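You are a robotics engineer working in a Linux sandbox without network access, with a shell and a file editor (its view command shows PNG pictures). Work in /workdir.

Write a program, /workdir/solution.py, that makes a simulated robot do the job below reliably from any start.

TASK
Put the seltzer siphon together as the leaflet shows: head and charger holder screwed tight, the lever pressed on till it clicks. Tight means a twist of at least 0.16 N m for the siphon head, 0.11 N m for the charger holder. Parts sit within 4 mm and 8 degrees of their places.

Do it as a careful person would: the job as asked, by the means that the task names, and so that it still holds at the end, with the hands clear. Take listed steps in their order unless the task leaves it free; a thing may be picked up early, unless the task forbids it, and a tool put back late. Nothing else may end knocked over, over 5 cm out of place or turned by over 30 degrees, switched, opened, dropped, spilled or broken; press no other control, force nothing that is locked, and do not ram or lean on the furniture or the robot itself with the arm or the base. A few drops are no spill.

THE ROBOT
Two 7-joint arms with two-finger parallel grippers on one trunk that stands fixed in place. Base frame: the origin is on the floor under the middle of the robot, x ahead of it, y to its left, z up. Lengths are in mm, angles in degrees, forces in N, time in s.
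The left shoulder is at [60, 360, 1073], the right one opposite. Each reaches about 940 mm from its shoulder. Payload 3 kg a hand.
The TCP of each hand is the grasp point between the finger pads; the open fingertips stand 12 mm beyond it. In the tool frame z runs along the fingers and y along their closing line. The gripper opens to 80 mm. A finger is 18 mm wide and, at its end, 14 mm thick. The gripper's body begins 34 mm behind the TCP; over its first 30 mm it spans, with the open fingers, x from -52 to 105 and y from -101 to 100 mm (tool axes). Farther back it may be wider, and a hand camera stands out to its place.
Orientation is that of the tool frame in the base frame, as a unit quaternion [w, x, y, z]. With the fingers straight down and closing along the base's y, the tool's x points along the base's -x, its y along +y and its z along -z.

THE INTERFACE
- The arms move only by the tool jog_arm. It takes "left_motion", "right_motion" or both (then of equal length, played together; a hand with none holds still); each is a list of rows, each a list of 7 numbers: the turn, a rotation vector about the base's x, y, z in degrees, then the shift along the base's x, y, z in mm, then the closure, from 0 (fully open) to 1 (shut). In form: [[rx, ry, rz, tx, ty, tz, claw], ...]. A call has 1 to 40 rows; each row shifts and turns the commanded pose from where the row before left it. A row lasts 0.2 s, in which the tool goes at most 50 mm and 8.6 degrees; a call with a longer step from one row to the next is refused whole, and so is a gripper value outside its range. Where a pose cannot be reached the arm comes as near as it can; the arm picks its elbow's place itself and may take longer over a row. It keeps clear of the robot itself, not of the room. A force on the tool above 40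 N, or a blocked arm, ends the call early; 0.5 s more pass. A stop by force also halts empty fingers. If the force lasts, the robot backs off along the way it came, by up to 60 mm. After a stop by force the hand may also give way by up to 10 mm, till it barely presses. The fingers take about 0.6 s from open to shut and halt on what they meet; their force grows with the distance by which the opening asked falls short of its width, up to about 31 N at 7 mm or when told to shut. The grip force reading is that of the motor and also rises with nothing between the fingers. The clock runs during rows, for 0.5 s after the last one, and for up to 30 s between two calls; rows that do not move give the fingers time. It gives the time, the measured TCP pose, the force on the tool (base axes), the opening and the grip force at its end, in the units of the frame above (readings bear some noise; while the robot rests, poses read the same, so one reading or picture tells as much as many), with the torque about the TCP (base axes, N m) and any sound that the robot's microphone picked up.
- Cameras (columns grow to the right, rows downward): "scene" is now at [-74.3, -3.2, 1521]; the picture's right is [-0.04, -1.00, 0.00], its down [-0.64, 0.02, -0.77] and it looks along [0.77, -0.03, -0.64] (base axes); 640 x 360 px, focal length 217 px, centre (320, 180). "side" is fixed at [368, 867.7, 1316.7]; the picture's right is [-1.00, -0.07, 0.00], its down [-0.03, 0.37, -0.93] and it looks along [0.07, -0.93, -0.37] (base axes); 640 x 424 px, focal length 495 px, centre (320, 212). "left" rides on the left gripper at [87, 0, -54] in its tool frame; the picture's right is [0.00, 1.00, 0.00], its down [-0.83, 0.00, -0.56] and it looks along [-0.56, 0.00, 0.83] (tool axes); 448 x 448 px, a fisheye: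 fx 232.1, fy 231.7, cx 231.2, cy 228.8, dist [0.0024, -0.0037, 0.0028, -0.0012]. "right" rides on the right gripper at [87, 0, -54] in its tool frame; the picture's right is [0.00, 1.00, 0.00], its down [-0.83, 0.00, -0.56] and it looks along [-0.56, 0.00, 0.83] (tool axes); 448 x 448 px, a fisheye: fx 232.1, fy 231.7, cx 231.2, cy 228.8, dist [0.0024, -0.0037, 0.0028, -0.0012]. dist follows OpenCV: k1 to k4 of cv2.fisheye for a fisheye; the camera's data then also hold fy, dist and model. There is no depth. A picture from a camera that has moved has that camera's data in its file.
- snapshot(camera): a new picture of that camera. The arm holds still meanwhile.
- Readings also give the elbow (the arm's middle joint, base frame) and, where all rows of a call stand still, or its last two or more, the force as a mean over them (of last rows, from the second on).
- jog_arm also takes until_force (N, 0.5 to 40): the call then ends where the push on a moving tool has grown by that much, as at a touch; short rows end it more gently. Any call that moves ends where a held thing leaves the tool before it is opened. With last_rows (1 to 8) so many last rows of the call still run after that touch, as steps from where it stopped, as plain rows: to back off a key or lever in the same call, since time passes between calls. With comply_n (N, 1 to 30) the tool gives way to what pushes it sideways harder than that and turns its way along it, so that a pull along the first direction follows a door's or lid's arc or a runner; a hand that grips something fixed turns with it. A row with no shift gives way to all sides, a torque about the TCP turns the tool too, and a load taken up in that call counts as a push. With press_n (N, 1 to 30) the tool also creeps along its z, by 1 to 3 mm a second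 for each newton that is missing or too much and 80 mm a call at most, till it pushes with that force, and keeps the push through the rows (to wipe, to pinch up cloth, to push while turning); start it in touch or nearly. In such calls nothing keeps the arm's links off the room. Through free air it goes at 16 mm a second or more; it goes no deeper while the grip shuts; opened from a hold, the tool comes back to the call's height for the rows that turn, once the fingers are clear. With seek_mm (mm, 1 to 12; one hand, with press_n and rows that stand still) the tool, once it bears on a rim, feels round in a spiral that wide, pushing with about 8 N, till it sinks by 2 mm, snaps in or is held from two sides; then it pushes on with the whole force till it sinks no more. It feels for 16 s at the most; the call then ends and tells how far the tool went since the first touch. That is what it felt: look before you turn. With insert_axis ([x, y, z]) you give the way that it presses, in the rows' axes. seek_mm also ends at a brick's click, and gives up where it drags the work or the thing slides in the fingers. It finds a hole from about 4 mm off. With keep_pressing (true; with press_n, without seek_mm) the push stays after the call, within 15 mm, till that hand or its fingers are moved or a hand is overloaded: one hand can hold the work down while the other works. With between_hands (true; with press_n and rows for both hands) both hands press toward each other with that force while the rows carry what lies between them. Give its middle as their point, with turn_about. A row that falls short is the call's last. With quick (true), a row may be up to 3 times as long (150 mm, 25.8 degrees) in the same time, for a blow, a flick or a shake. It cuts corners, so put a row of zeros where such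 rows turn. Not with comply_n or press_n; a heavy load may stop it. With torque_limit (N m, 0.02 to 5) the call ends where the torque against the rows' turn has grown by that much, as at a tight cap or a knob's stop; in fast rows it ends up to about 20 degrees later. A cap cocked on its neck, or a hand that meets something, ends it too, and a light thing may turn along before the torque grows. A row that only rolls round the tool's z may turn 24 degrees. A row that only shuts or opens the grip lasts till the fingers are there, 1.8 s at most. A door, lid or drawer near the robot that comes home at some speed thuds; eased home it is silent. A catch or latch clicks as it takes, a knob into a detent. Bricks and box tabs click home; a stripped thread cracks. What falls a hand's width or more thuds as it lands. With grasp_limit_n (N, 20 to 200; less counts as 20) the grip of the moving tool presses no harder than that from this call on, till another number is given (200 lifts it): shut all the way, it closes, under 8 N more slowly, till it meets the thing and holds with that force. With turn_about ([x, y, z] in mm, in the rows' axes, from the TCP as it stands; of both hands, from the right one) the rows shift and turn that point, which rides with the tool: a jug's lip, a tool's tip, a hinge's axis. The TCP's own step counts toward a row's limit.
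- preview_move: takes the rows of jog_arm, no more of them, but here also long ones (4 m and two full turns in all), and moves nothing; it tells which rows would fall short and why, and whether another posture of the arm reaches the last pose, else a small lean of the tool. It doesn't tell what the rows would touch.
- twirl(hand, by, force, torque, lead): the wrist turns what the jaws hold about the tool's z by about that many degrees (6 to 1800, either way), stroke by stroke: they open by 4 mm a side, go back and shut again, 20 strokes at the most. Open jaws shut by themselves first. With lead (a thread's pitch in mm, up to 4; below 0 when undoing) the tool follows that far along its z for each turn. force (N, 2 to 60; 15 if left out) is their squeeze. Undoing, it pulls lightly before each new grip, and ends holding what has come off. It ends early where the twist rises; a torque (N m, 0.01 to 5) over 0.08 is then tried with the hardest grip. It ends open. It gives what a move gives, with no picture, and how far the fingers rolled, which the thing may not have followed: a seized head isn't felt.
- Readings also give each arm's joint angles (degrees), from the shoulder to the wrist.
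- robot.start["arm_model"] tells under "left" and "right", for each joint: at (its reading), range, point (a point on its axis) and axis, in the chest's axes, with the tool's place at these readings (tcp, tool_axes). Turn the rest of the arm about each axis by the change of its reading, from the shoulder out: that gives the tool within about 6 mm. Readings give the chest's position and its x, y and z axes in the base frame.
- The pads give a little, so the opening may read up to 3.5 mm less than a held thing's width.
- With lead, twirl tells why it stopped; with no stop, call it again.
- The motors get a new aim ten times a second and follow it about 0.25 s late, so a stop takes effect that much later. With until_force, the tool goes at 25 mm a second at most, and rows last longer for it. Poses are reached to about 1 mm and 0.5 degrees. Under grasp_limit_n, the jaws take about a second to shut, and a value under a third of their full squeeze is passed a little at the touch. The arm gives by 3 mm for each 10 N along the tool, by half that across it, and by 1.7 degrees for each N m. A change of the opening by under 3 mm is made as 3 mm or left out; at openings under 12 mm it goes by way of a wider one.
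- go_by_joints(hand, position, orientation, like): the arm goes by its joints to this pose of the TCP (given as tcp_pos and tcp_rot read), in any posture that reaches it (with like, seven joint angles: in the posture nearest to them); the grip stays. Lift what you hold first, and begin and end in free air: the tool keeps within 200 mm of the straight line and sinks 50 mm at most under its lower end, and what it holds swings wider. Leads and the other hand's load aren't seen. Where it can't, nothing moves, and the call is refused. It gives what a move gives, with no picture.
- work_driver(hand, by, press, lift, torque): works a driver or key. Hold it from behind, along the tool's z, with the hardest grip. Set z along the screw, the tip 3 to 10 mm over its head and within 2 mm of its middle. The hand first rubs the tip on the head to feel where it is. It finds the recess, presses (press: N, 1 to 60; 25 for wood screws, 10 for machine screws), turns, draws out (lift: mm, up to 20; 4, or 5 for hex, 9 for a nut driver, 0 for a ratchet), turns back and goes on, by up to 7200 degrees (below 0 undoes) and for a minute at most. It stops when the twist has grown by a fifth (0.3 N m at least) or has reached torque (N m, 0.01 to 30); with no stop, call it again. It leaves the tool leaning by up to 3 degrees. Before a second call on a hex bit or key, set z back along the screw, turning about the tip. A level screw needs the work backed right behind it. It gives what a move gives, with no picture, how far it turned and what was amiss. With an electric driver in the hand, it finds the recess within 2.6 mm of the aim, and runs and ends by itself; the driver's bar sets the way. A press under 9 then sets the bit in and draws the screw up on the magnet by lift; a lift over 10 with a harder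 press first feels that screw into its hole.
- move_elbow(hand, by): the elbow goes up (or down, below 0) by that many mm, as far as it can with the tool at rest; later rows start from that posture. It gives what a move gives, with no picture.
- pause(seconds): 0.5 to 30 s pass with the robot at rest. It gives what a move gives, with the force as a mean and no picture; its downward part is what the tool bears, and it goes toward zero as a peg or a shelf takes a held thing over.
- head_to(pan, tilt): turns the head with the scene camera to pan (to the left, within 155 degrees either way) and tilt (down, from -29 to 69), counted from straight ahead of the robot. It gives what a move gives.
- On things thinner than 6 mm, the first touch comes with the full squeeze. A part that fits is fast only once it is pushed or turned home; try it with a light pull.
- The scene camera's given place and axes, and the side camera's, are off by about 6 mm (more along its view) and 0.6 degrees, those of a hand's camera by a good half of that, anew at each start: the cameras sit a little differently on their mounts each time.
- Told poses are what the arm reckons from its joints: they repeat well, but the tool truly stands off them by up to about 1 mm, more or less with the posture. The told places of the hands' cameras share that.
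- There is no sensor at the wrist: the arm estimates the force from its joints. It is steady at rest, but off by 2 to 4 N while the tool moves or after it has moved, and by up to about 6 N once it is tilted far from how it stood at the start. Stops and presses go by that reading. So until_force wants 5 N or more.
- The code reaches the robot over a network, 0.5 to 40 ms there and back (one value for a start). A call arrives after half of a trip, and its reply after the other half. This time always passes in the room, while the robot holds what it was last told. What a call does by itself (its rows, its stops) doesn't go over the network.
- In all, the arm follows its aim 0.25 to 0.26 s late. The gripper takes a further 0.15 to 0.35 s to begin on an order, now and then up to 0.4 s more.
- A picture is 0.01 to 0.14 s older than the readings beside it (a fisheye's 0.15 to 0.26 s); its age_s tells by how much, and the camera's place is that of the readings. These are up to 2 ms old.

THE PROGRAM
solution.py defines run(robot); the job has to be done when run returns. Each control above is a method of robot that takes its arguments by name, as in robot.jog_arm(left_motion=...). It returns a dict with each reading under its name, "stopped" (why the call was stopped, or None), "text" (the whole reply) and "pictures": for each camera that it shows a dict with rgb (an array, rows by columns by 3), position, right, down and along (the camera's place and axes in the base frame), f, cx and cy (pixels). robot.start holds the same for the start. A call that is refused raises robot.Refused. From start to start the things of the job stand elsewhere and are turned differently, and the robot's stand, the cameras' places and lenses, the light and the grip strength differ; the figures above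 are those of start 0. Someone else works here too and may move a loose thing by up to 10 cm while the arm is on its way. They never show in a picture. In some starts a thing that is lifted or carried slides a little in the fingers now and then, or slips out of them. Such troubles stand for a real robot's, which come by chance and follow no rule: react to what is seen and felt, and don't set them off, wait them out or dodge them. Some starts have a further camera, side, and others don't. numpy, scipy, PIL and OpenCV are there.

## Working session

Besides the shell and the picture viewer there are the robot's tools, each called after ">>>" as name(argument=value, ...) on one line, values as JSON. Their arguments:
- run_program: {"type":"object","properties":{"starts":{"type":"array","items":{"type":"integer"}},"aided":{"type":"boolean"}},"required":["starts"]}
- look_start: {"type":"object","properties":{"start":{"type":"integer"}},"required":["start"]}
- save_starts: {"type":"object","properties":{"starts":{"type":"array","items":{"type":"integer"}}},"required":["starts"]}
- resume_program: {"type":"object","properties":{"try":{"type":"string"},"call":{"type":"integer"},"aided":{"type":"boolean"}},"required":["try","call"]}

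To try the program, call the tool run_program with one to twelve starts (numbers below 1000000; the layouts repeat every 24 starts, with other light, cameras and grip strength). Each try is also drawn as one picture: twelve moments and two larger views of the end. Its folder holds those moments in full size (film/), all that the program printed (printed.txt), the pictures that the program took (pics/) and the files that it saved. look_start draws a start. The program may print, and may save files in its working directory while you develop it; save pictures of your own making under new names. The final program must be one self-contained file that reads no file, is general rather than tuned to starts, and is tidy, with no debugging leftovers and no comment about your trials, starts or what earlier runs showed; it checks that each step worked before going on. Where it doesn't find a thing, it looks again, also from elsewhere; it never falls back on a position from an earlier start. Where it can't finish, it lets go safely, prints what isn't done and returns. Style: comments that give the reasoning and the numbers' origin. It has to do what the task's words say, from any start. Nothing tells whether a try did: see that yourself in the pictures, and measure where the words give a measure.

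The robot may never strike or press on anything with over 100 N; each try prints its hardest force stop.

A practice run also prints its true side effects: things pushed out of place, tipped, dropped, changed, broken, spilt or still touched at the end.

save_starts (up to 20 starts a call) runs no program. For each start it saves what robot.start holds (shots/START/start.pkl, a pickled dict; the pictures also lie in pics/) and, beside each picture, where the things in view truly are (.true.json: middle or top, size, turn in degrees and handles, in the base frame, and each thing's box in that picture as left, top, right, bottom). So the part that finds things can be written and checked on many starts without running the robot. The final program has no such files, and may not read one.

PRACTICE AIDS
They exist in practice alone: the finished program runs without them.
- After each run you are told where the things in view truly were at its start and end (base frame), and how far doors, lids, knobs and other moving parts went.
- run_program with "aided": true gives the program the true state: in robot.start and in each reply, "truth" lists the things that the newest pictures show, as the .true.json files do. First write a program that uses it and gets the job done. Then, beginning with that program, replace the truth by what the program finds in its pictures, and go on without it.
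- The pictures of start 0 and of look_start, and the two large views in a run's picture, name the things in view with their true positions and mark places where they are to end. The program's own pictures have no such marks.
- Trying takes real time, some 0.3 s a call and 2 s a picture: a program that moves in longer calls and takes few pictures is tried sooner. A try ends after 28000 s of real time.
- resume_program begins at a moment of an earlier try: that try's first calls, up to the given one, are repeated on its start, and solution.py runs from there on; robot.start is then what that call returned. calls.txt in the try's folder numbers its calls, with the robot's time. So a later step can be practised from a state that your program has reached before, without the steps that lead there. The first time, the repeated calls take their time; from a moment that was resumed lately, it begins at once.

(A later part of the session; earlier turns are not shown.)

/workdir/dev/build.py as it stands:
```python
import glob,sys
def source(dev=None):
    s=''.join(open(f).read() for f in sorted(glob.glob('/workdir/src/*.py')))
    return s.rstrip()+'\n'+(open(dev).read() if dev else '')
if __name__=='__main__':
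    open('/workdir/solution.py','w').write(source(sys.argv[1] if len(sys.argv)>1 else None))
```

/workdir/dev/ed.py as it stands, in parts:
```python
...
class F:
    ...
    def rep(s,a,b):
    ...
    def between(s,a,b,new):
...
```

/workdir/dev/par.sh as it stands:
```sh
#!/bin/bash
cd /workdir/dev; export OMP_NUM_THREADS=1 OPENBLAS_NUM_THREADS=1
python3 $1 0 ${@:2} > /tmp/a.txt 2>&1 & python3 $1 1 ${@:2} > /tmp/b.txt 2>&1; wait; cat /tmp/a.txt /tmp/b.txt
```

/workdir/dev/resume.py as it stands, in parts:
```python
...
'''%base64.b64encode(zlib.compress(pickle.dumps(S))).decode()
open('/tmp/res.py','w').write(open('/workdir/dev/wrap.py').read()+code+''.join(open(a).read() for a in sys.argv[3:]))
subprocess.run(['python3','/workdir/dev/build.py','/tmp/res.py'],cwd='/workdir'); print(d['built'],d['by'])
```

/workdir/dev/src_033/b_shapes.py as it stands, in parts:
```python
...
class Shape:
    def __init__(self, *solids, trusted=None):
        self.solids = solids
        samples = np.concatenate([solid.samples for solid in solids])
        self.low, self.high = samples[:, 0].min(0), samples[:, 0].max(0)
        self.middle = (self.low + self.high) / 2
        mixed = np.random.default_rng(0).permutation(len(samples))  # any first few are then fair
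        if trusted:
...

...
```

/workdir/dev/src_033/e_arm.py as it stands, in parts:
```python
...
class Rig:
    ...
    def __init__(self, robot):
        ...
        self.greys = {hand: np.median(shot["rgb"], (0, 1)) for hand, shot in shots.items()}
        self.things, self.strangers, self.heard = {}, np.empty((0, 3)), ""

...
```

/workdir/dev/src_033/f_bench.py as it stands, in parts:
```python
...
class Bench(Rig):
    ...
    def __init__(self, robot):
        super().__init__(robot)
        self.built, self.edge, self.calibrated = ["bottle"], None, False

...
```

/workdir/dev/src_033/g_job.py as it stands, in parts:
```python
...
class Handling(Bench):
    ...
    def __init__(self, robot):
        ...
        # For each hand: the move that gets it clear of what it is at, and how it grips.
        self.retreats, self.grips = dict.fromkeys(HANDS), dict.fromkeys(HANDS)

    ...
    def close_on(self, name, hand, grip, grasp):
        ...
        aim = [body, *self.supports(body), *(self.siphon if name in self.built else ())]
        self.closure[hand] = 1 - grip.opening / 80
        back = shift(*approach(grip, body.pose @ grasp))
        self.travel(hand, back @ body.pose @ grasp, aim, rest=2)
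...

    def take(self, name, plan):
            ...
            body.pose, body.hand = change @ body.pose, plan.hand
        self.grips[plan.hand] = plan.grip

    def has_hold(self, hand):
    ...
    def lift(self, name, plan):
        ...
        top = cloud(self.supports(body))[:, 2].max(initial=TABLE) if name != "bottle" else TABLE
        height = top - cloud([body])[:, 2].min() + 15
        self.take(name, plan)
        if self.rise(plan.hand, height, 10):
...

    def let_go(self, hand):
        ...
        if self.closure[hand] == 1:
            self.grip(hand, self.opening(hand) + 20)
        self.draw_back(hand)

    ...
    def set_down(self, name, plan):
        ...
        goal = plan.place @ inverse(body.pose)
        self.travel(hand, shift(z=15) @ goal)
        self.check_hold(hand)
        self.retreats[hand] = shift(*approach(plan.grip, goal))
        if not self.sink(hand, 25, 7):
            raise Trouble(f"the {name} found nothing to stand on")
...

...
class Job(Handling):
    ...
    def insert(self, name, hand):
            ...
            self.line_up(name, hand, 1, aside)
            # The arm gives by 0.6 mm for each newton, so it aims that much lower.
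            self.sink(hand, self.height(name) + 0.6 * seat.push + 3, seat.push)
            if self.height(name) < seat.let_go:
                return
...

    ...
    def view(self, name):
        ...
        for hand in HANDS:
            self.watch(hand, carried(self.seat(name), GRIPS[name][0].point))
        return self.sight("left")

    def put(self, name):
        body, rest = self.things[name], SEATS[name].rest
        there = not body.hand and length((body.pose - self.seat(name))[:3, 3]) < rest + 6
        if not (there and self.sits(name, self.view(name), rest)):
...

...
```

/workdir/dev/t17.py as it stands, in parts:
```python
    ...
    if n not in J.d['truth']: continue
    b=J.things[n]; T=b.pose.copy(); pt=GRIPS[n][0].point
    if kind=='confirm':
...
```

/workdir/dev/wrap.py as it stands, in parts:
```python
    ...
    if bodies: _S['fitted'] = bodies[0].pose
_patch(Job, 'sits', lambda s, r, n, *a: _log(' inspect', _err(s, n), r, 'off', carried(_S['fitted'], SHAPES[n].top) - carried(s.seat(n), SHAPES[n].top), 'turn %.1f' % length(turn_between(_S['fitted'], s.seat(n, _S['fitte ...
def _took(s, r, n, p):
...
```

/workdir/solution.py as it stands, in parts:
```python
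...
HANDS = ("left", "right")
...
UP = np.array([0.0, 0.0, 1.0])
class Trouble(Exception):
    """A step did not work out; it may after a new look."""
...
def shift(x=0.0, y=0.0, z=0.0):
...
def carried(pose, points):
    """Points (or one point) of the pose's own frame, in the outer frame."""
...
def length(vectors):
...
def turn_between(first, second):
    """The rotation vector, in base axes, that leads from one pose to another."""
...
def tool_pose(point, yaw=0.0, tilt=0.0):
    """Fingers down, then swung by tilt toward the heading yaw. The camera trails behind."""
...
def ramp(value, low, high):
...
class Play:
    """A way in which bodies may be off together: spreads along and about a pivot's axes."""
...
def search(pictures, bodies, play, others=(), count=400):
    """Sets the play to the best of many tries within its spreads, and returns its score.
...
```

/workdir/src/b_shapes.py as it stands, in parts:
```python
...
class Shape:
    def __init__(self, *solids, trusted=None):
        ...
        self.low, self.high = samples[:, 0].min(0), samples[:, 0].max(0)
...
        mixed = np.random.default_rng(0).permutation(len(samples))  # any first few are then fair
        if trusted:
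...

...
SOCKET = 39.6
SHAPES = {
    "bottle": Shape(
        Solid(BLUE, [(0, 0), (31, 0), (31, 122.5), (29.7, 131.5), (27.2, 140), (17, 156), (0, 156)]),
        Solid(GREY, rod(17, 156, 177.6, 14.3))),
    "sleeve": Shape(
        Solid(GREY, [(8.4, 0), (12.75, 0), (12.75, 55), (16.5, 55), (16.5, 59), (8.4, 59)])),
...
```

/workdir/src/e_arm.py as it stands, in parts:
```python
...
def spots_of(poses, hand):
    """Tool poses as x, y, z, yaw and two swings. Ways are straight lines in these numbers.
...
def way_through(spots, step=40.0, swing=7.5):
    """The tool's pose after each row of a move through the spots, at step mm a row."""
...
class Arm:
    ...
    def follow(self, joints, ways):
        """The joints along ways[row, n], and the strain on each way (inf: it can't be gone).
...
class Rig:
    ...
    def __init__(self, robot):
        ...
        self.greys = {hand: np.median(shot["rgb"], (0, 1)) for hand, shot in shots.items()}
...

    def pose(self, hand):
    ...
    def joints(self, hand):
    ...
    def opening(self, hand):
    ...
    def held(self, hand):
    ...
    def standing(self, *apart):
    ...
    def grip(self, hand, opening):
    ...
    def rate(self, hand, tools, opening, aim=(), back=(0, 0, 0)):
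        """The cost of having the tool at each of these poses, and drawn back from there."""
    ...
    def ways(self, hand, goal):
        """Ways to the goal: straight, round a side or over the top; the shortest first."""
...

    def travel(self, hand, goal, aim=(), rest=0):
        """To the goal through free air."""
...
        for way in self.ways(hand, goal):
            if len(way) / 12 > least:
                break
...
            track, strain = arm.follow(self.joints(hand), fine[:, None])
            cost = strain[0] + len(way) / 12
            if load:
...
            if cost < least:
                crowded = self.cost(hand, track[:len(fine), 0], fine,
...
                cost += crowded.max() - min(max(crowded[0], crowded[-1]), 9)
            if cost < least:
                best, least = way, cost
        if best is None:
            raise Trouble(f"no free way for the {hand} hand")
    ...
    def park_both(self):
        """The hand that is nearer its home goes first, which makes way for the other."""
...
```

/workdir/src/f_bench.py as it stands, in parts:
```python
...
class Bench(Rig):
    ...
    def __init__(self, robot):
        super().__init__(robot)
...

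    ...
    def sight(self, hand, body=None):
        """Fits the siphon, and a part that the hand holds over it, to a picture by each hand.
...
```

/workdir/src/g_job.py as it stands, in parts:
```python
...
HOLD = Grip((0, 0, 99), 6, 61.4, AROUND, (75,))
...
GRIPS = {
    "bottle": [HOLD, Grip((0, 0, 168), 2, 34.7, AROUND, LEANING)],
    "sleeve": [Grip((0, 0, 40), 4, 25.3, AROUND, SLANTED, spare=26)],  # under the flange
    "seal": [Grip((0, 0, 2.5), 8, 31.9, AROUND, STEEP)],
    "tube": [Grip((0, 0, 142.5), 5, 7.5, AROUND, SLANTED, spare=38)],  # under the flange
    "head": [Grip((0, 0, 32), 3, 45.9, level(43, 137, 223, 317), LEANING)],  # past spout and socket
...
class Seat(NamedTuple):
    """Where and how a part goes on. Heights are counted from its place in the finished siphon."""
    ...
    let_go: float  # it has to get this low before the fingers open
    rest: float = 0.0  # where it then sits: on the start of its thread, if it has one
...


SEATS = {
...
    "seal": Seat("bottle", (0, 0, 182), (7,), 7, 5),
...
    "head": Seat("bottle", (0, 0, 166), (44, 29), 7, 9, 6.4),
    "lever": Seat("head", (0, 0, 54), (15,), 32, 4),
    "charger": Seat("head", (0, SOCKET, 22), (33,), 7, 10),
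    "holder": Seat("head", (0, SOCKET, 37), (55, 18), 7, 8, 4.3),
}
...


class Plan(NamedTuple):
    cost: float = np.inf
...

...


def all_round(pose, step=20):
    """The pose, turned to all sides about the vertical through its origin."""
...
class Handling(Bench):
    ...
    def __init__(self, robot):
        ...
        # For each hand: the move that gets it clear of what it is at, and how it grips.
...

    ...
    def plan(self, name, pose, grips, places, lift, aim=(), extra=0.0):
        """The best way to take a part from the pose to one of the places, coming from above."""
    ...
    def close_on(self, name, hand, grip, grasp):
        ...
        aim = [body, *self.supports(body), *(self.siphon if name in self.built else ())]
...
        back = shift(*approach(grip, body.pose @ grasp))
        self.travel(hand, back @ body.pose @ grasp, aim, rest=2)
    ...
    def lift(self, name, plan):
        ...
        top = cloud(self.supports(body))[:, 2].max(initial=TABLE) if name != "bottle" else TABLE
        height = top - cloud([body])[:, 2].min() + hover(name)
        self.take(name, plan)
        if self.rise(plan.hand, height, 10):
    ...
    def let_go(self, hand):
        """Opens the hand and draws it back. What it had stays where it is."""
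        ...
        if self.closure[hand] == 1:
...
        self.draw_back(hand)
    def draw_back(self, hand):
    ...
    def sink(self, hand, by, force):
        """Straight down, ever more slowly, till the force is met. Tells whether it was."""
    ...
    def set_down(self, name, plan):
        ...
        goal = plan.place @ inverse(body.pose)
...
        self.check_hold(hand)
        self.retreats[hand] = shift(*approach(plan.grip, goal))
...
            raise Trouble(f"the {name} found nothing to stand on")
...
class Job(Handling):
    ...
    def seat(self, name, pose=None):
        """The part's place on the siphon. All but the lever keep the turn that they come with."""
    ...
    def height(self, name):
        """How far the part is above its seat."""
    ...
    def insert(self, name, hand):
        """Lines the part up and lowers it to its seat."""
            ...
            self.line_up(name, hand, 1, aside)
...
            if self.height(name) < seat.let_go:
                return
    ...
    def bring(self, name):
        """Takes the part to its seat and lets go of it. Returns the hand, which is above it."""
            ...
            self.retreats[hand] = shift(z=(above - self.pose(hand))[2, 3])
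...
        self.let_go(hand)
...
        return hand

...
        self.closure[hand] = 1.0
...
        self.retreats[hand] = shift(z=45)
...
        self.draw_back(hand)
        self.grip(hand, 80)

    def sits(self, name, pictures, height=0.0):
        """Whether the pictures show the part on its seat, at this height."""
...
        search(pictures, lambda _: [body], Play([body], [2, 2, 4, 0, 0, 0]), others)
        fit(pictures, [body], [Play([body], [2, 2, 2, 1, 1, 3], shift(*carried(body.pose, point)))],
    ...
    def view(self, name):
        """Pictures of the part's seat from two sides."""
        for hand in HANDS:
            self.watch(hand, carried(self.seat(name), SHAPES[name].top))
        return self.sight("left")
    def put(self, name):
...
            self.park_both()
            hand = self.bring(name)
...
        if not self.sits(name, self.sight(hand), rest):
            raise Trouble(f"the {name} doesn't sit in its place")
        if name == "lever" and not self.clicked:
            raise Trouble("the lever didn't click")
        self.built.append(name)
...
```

```bash
cd /workdir; cp -r src dev/src_033; cat > /tmp/e.py <<'EOF'
import sys; sys.path.insert(0,'/workdir/dev')
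from ed import F
with F('src/g_job.py') as f:
    f.between('    rest: float = 0.0  # where it then sits','class Plan(', '''    rest: float = 0.0  # where it then sits: on the start of its thread, if it has one
    lowest: float = -np.inf  # fingers under a flange have to stop short of the neck


SEATS = {
    "sleeve": Seat("bottle", (0, 0, 123), (60,), 7, 42, lowest=30),  # it slides the rest of the way
    "seal": Seat("bottle", (0, 0, 182), (7,), 7, 5),
    "tube": Seat("seal", (0, 0, -155), (165,), 30, 130, lowest=32),  # it sticks where it is left
    "head": Seat("bottle", (0, 0, 166), (44, 29), 7, 9, 6.4),
    "lever": Seat("head", (0, 0, 54), (15,), 32, 4),
    "charger": Seat("head", (0, SOCKET, 22), (33,), 7, 10),
    "holder": Seat("head", (0, SOCKET, 37), (55, 18), 7, 8, 4.3),
}
PUSH_FITS = ("tube", "lever")  # these are never pulled off again: the bottle would come along
GIVE = 0.6  # mm by which the arm yields to each newton; to push, it aims that much deeper


''')
    f.rep('''        self.closure[hand] = 1 - grip.opening / 80
        back =''','''        self.grips[hand], self.closure[hand] = grip, 1 - grip.opening / 80
        back =''')
    f.rep('''        self.grips[plan.hand] = plan.grip
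''','')
    f.rep('''        self.retreats, self.grips = dict.fromkeys(HANDS), dict.fromkeys(HANDS)''','''        self.retreats, self.grips = dict.fromkeys(HANDS), dict.fromkeys(HANDS, HOLD)''')
    f.rep('''            self.grip(hand, self.opening(hand) + 20)''','''            self.grip(hand, max(self.grips[hand].opening, self.opening(hand) + 10))''')
    f.rep('''[:, 2].min() + 15
''','''[:, 2].min() + hover(name)
''')
    f.rep('''self.travel(hand, shift(z=15) @ goal)''','''self.travel(hand, shift(z=hover(name)) @ goal)''')
    f.rep('''if not self.sink(hand, 25, 7):''','''if not self.sink(hand, hover(name) + 10, 7):''')
    f.rep('''def all_round(pose''','''def hover(name):
    """How high a thing is carried over the bench. If the bottle slips, it has to land upright."""
    return 8 if name == "bottle" else 15


def all_round(pose''')
    f.rep('''            # The arm gives by 0.6 mm for each newton, so it aims that much lower.
            self.sink(hand, self.height(name) + 0.6 * seat.push + 3, seat.push)
''','''            self.sink(hand, self.height(name) - max(-GIVE * seat.push - 3, seat.lowest), seat.push)
''')
    f.between('''        self.retreats[hand] = shift(z=45)
        self.let_go(hand)''','''        search(pictures, lambda _: [body], Play([body], [2, 2, 4''','''        self.retreats[hand] = shift(z=60)
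        left_at = self.height(name) if name in PUSH_FITS else SEATS[name].rest
        self.let_go(hand)
        body.pose = shift(z=left_at) @ self.seat(name, body.pose)
        return hand

    def press(self, name, hand):
        """Presses a part home with the shut fingertips, harder than the pads could hold it."""
        body, aim = self.things[name], [self.things[name], *self.siphon]
        tools = all_round(tool_pose(carried(body.pose, body.shape.top + (12 + 12) * UP)))
        costs = self.rate(hand, tools, 0, aim) + length(turn_between(self.pose(hand), tools)) / 90
        self.closure[hand] = 1.0
        self.travel(hand, tools[costs.argmin()], aim, rest=2)
        depth = 12 + self.height(name) + GIVE * 33 + 3
        self.retreats[hand] = shift(z=45)
        self.sink(hand, depth, 33)
        body.pose = self.seat(name, body.pose)
        self.draw_back(hand)
        self.grip(hand, 80)

    def sits(self, name, pictures, height=0.0):
        """Whether the pictures show the part on its seat, at this height."""
        body, others, point = self.things[name], self.standing(), SHAPES[name].top
''')
    f.rep('''carried(self.seat(name), GRIPS[name][0].point))''','''carried(self.seat(name), SHAPES[name].top))''')
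    f.between('''        body, rest = self.things[name], SEATS[name].rest
        there =''','''        if name == "lever" and not self.clicked:
            raise''','''        body, rest, hand = self.things[name], SEATS[name].rest, "left"
        # After a trouble the part may be on the siphon already.
        there = not body.hand and length((body.pose - self.seat(name))[:2, 3]) < 6
        if not (there and (self.sits(name, self.view(name), self.height(name)) or name in PUSH_FITS)):
            self.park_both()
            hand = self.bring(name)
        if name in PUSH_FITS and not self.clicked:
            self.press(name, hand)
        if not self.sits(name, self.sight(hand), rest):
            raise Trouble(f"the {name} doesn't sit in its place")
''')
with F('src/b_shapes.py') as f:
    f.rep('''        self.middle = (self.low + self.high) / 2
''','''        self.middle, self.top = (self.low + self.high) / 2, self.high * UP
''')
with F('src/e_arm.py') as f:
    f.between('''    def travel(self''','''        if best is None:''','''    def travel(self, hand, goal, aim=(), rest=0):
        """To the goal through free air."""
        arm, load, best, least = self.arms[hand], self.held(hand), None, np.inf
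        for way in self.ways(hand, goal):
            if len(way) / 12 > least:
                break
            fine = way_through(spots_of([self.pose(hand), *way], hand), 14 if load else 21, 5)
            track, strain = arm.follow(self.joints(hand), fine[:, None])
            cost = strain[0] + len(way) / 12
            if load:
                # A load goes slowly, low and away from the edge: if it falls, it stays on the bench.
                way, (x, _, z) = fine, fine[:, :3, 3].T
                cost += (z.max() - max(z[0], z[-1])) / 30 + 6 * ramp(x - self.edge, 130, 30).mean()
            if cost < least:
                crowded = self.cost(hand, track[:len(fine), 0], fine,
                                    max(self.opening(hand), 80 * (1 - self.closure[hand])), aim, load)
                cost += crowded.max() - min(max(crowded[0], crowded[-1]), 9)
            if cost < least:
                best, least = way, cost
''')
    f.rep('''        self.things, self.strangers, self.heard = {}, np.empty((0, 3)), ""''','''        self.things, self.strangers, self.edge, self.heard = {}, np.empty((0, 3)), None, ""''')
with F('src/f_bench.py') as f:
    f.rep('''self.built, self.edge, self.calibrated = ["bottle"], None, False''','''self.built, self.calibrated = ["bottle"], False''')
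with F('dev/wrap.py') as f:
    f.s=f.s.replace('GRIPS[n][0].point','SHAPES[n].top')
EOF
python3 /tmp/e.py; python3 dev/build.py dev/wrap.py; python3 -m pyflakes solution.py 2>&1 | head; cat dev/t12.py; cat dev/par.sh; nproc
```

```text
python3.13: No module named pyflakes
# offline planning with the true poses
from t11 import *
def fakejob(n):
    J=Job(Fake(n)); J.things=true_bodies(truth(n)); J.now=dict(J.now)
    for h in HANDS:
        J.now[h+'_tcp_pos']=J.arms[h].home[:3,3]; J.now[h+'_tcp_rot']=[0,0,1,0]; J.now[h+'_joint angles']=J.arms[h].home_joints
    J.edge=min(b.pose[0,3] for b in J.things.values())-60 if n else 590
    J.edge=float(np.clip(J.edge,525,590))
    pts=[np.array(t['centre'])+[30*np.cos(a),30*np.sin(a),z] for t in truth(n) if 'coupe' in t['name'] for a in np.arange(0,6.3,.5) for z in(-40,0,44)]
    J.strangers=np.reshape(pts,(-1,3)); return J
def say(p,pose): 
    if p.cost==np.inf: return 'INF'
    t=pose@p.grasp; return '%s%.0f/%d'%(p.hand[0],p.cost,round(np.degrees(np.arccos(min(1,-t[2,2])))))
if __name__=='__main__':
  for n in range(24)[int(sys.argv[1])::2]:
    J=fakejob(n); t=time.time(); out=[]
    def lift(name,plan): out.append('[%s %s->%s]'%(name,say(plan,J.things[name].pose),plan.place[:2,3].round()))
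    def down(name,plan): J.things[name].pose=plan.place
    J.lift=lift; J.set_down=down; J.confirm=J.park=J.park_both=lambda *a:None
    try:
        J.make_room('bottle')
        for name in SEATS:
            body,l=J.things[name],SEATS[name].stops[0]+20; seats=all_round(J.seat(name),360 if name=='lever' else 20)
            p=J.plan(name,body.pose,GRIPS[name][:1],seats,l,J.siphon)
            d=J.detour(name,seats,l) if p.cost>12 else p
            if d.cost+3<p.cost: out.append(say(p,body.pose)); lift(name,d); down(name,d); p=J.plan(name,body.pose,GRIPS[name][:1],seats,l,J.siphon)
            out.append(name[:3]+' '+say(p,body.pose)); body.pose=seats[0] if p.place is None else p.place; J.built.append(name)
            if name in('head','holder'): out.append('hold'+str([p.hand[0]+'%.0f'%p.cost for p in [J.hold_for(name,J.things['bottle'].pose)]]))
    except Trouble as e: out.append(str(e))
    print(n,'%ds'%(time.time()-t),*out,flush=True)
#!/bin/bash
cd /workdir/dev; export OMP_NUM_THREADS=1 OPENBLAS_NUM_THREADS=1
python3 $1 0 ${@:2} > /tmp/a.txt 2>&1 & python3 $1 1 ${@:2} > /tmp/b.txt 2>&1; wait; cat /tmp/a.txt /tmp/b.txt
2
```

```bash
cd /workdir; cat > /tmp/e.py <<'EOF'
import sys; sys.path.insert(0,'/workdir/dev')
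from ed import F
with F('src/g_job.py') as f:
    f.rep('''        if not (there and (self.sits(name, self.view(name), self.height(name)) or name in PUSH_FITS)):
''','''        pictures = self.view(name) if there else None
        if not (there and (name in PUSH_FITS or self.sits(name, pictures, rest))):
''')
EOF
python3 /tmp/e.py; python3 dev/build.py; cat dev/vt.py | head -50; time dev/par.sh t12.py
```

```text
# test helpers: load the sources, stored pictures and truth
import sys,glob,pickle,time; sys.path.insert(0,'/workdir/dev')
for _f in sorted(glob.glob('/workdir/src/*.py')): exec(compile(open(_f).read(),_f,'exec'))
from geo import hcat,vcat
from truth import truth
np.set_printoptions(precision=2,suppress=True,linewidth=170)
def rpose(r,h):
    q=r[h+'_tcp_rot']; T=shift(*r[h+'_tcp_pos']); T[:3,:3]=Rotation.from_quat([*q[1:],q[0]]).as_matrix(); return T
def cpose(p):
    T=shift(*p['position']); T[:3,:3]=Rotation.from_matrix(np.c_[p['right'],p['down'],p['along']]).as_matrix(); return T
def loadpics(files):
    told={};mounts={};out=[]
    for f in files:
        d=pickle.load(open(f,'rb')); r=d['read']; p=d['pic']
        if p.get('model')!='fisheye': continue
        C=cpose(p); h=min(HANDS,key=lambda h:length(carried(rpose(r,h),[87,0,-54])-C[:3,3]))
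        if h not in told: told[h]=inverse(rpose(r,h))@C; mounts[h]=Body(None,told[h].copy(),h)
        tools={k:Body(None,rpose(r,k)) for k in HANDS}; tools[h].pose=C@inverse(told[h])
        P=Picture(p,h,mounts[h],tools,{k:r[k+'_opening'] or -1.8 for k in HANDS},np.array([90,85,82.])); P.truth=d['truth']; P.file=f; out.append(P)
    return out,mounts,told
NAMES={'siphon body':'bottle','neck sleeve':'sleeve','red seal':'seal','riser tube':'tube','siphon head':'head','siphon lever':'lever','soda charger':'charger','charger holder':'holder'}
def true_bodies(things):
    B={}
    if isinstance(things,dict): things=things['things']
    for t in things:
        k=NAMES.get(t['name'])
        if not k: continue
        T=shift(*t['centre'])@turn(z=t['yaw'])
        if t['tilt']>45: T=T@turn(y=90)
        T=T@shift(z=-t['size'][2]/2)
        if k=='head': T=T@shift(-19,-14)
        if k=='lever': T=T@shift(21.5)
        if t['tilt']<2: T[2,3]=t['foot_top_z'][0]
        B[k]=Body(SHAPES[k],T)
    if 'tube' in B and B['tube'].pose[2,3]<740 and 'sleeve' in B and B['sleeve'].pose[2,3]<760:
        p=B['tube'].pose[:3,3]; B['rack']=Body(SHAPES['rack'],shift(p[0],p[1],TABLE)@turn(z=heading(B['tube'].pose[:3,0])))
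    if 'seal' in B and B['seal'].pose[2,3]<760: B['peg']=Body(SHAPES['peg'],shift(*B['seal'].pose[:2,3],TABLE))
    return B
def draw(P,bodies,others=(),size=300,pad=1.25,centre=None,half=None,gam=.65,dots=True,text=''):
    O=[Outline(P,b,[*bodies,*others]) for b in bodies]
    px=np.vstack([o.pixels for o in O])
    if centre is None:
        if not len(px): return np.zeros((size,size,3),np.uint8)
        centre=(px.min(0)+px.max(0))/2; half=max(12,(px.max(0)-px.min(0)).max()/2*pad)
    S=size/(2*half); M=np.array([[-S,0,size/2+S*centre[0]],[0,-S,size/2+S*centre[1]]])
    im=cv2.warpAffine(np.ascontiguousarray(P.data['rgb'][:,:,::-1]),M,(size,size),flags=cv2.INTER_CUBIC)
    im=(255*(im/255.)**gam).astype(np.uint8)
    if dots:
        for o in O:
            for u,b in zip(o.pixels@M[:,:2].T+M[:,2],o.border):
0 9s [bottle r31/0->[650.  80.]] sle l2/24 sea r0/0 tub l1/12 hea r0/0 hold['r19'] lev r0/0 cha l1/24 INF [holder r10/24->[ 622. -140.]] hol r5/35 hold['r17']
2 4s sle l2/24 sea l0/0 tub l2/24 hea r1/12 hold['l20'] lev r2/24 cha r0/0 hol r5/35 hold['l17']
4 5s [bottle r19/0->[585. 140.]] sle l2/24 sea r0/0 tub l1/12 hea r0/0 hold['r20'] lev r0/0 cha r0/0 hol r5/45 hold['r18']
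6 4s [bottle r31/12->[634. 180.]] sle l2/24 sea l0/0 tub l1/12 hea r1/12 hold['r20'] lev l2/24 cha l0/0 hol r8/24 hold['r17']
8 9s [bottle r30/0->[649. -40.]] sle l1/12 sea l2/12 tub r1/12 hea r0/0 hold['r19'] lev r2/24 cha l0/12 INF [holder r9/24->[649. 208.]] hol l7/24 hold['r17']
10 5s [bottle r28/0->[643. 100.]] sle l3/35 sea r1/12 tub l3/35 hea r0/0 hold['l19'] INF [lever r1/12->[ 658. -115.]] lev r0/0 cha r0/12 hol r5/45 hold['r19']
12 3s sle l1/12 sea l0/0 tub l1/12 hea r1/12 hold['l20'] lev r1/12 cha l0/0 hol r11/24 hold['l17']
14 13s [bottle l27/0->[ 621. -160.]] sle l2/24 sea l0/0 tub l1/12 hea r1/0 hold['l20'] lev l0/0 cha l1/24 l20/12 [holder l5/0->[641.  20.]] hol r5/35 hold['l17']
16 4s [bottle r26/0->[725.  40.]] sle l1/12 sea l0/0 tub l1/0 hea r1/12 hold['r18'] lev r0/0 cha l0/0 hol r5/45 hold['r17']
18 10s [bottle r25/0->[650.  60.]] sle l1/12 sea l0/0 tub l1/12 hea r0/0 hold['r19'] lev r0/0 cha r2/24 r84/12 [holder r6/12->[ 622. -120.]] hol r5/35 hold['r17']
20 4s [bottle l20/0->[650.  60.]] sle l1/12 sea r0/12 tub l1/0 hea r1/12 hold['l19'] lev r1/0 cha r0/0 hol r8/24 hold['r19']
22 11s [bottle r21/0->[627. 100.]] sle l2/24 sea r0/0 tub l2/24 hea r0/0 hold['r20'] lev r0/0 cha r0/0 r51/0 [holder r6/12->[647. -80.]] hol l5/35 hold['r17']
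1 6s [bottle l23/0->[607. 140.]] sle l2/24 sea r0/0 tub l1/12 hea r0/0 hold['r20'] INF [lever r2/24->[ 592. -105.]] lev r0/0 cha r0/0 hol r8/24 hold['l19']
3 3s sle l2/24 sea r0/0 tub l1/0 hea r0/0 hold['r19'] lev r0/0 cha r1/24 hol r5/45 hold['r17']
5 4s sle l2/24 sea r0/12 tub l1/12 hea r1/12 hold['r20'] INF [lever l1/0->[ 629. -140.]] lev l0/12 cha r2/24 hol r5/35 hold['l17']
7 14s [bottle r21/0->[ 620. -100.]] sle l1/12 sea l0/0 tub l1/12 hea r0/0 hold['r20'] lev r0/0 cha l0/12 INF [holder r5/12->[600. 160.]] hol l5/35 hold['l18']
9 5s [bottle r24/0->[613. 160.]] sle l2/24 sea r0/0 tub l2/24 hea r0/0 hold['r20'] lev r3/12 cha r0/0 hol r5/45 hold['r17']
11 4s [bottle r17/0->[649. -20.]] sle l1/12 sea r0/0 tub r1/12 hea r0/0 hold['l19'] lev r0/0 cha r0/0 hol r5/45 hold['l17']
13 11s [bottle r26/0->[ 616. -120.]] sle l1/12 sea l0/0 tub l1/0 hea r1/12 hold['l20'] lev l4/0 cha l0/0 r83/12 [holder r5/12->[576. 120.]] hol l5/35 hold['r17']
15 5s [bottle l25/0->[605.   0.]] sle l2/24 sea l0/0 tub l1/0 hea r0/0 hold['r19'] INF [lever r0/0->[ 605. -159.]] lev r0/0 cha r0/12 hol l6/35 hold['r19']
17 4s [bottle l23/0->[650. -60.]] sle l2/24 sea r0/12 tub r1/12 hea r0/0 hold['l19'] lev r3/12 cha l0/12 hol r5/35 hold['r17']
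19 11s [bottle r23/0->[595. 120.]] sle l2/24 sea r0/0 tub l1/12 hea r0/0 hold['r20'] lev l0/12 cha r0/0 INF [holder r6/24->[ 615. -120.]] hol r5/35 hold['r17']
21 11s [bottle r36/0->[708. -80.]] sle l2/24 sea l0/0 tub l1/12 hea r1/0 hold['r19'] INF [lever l3/12->[628. 101.]] lev r0/0 cha l3/35 r24/12 [holder r7/12->[648. 100.]] hol l5/35 hold['l17']
23 4s [bottle r35/12->[645. 180.]] sle l1/12 sea l0/12 tub l1/0 hea r1/12 hold['r20'] lev r1/12 cha r0/0 hol r6/35 hold['r18']
real	1m31.267s
user	2m56.157s
sys	0m0.387s
```

```bash
cd /workdir; python3 dev/build.py dev/wrap.py
```

```text
(no output)
```

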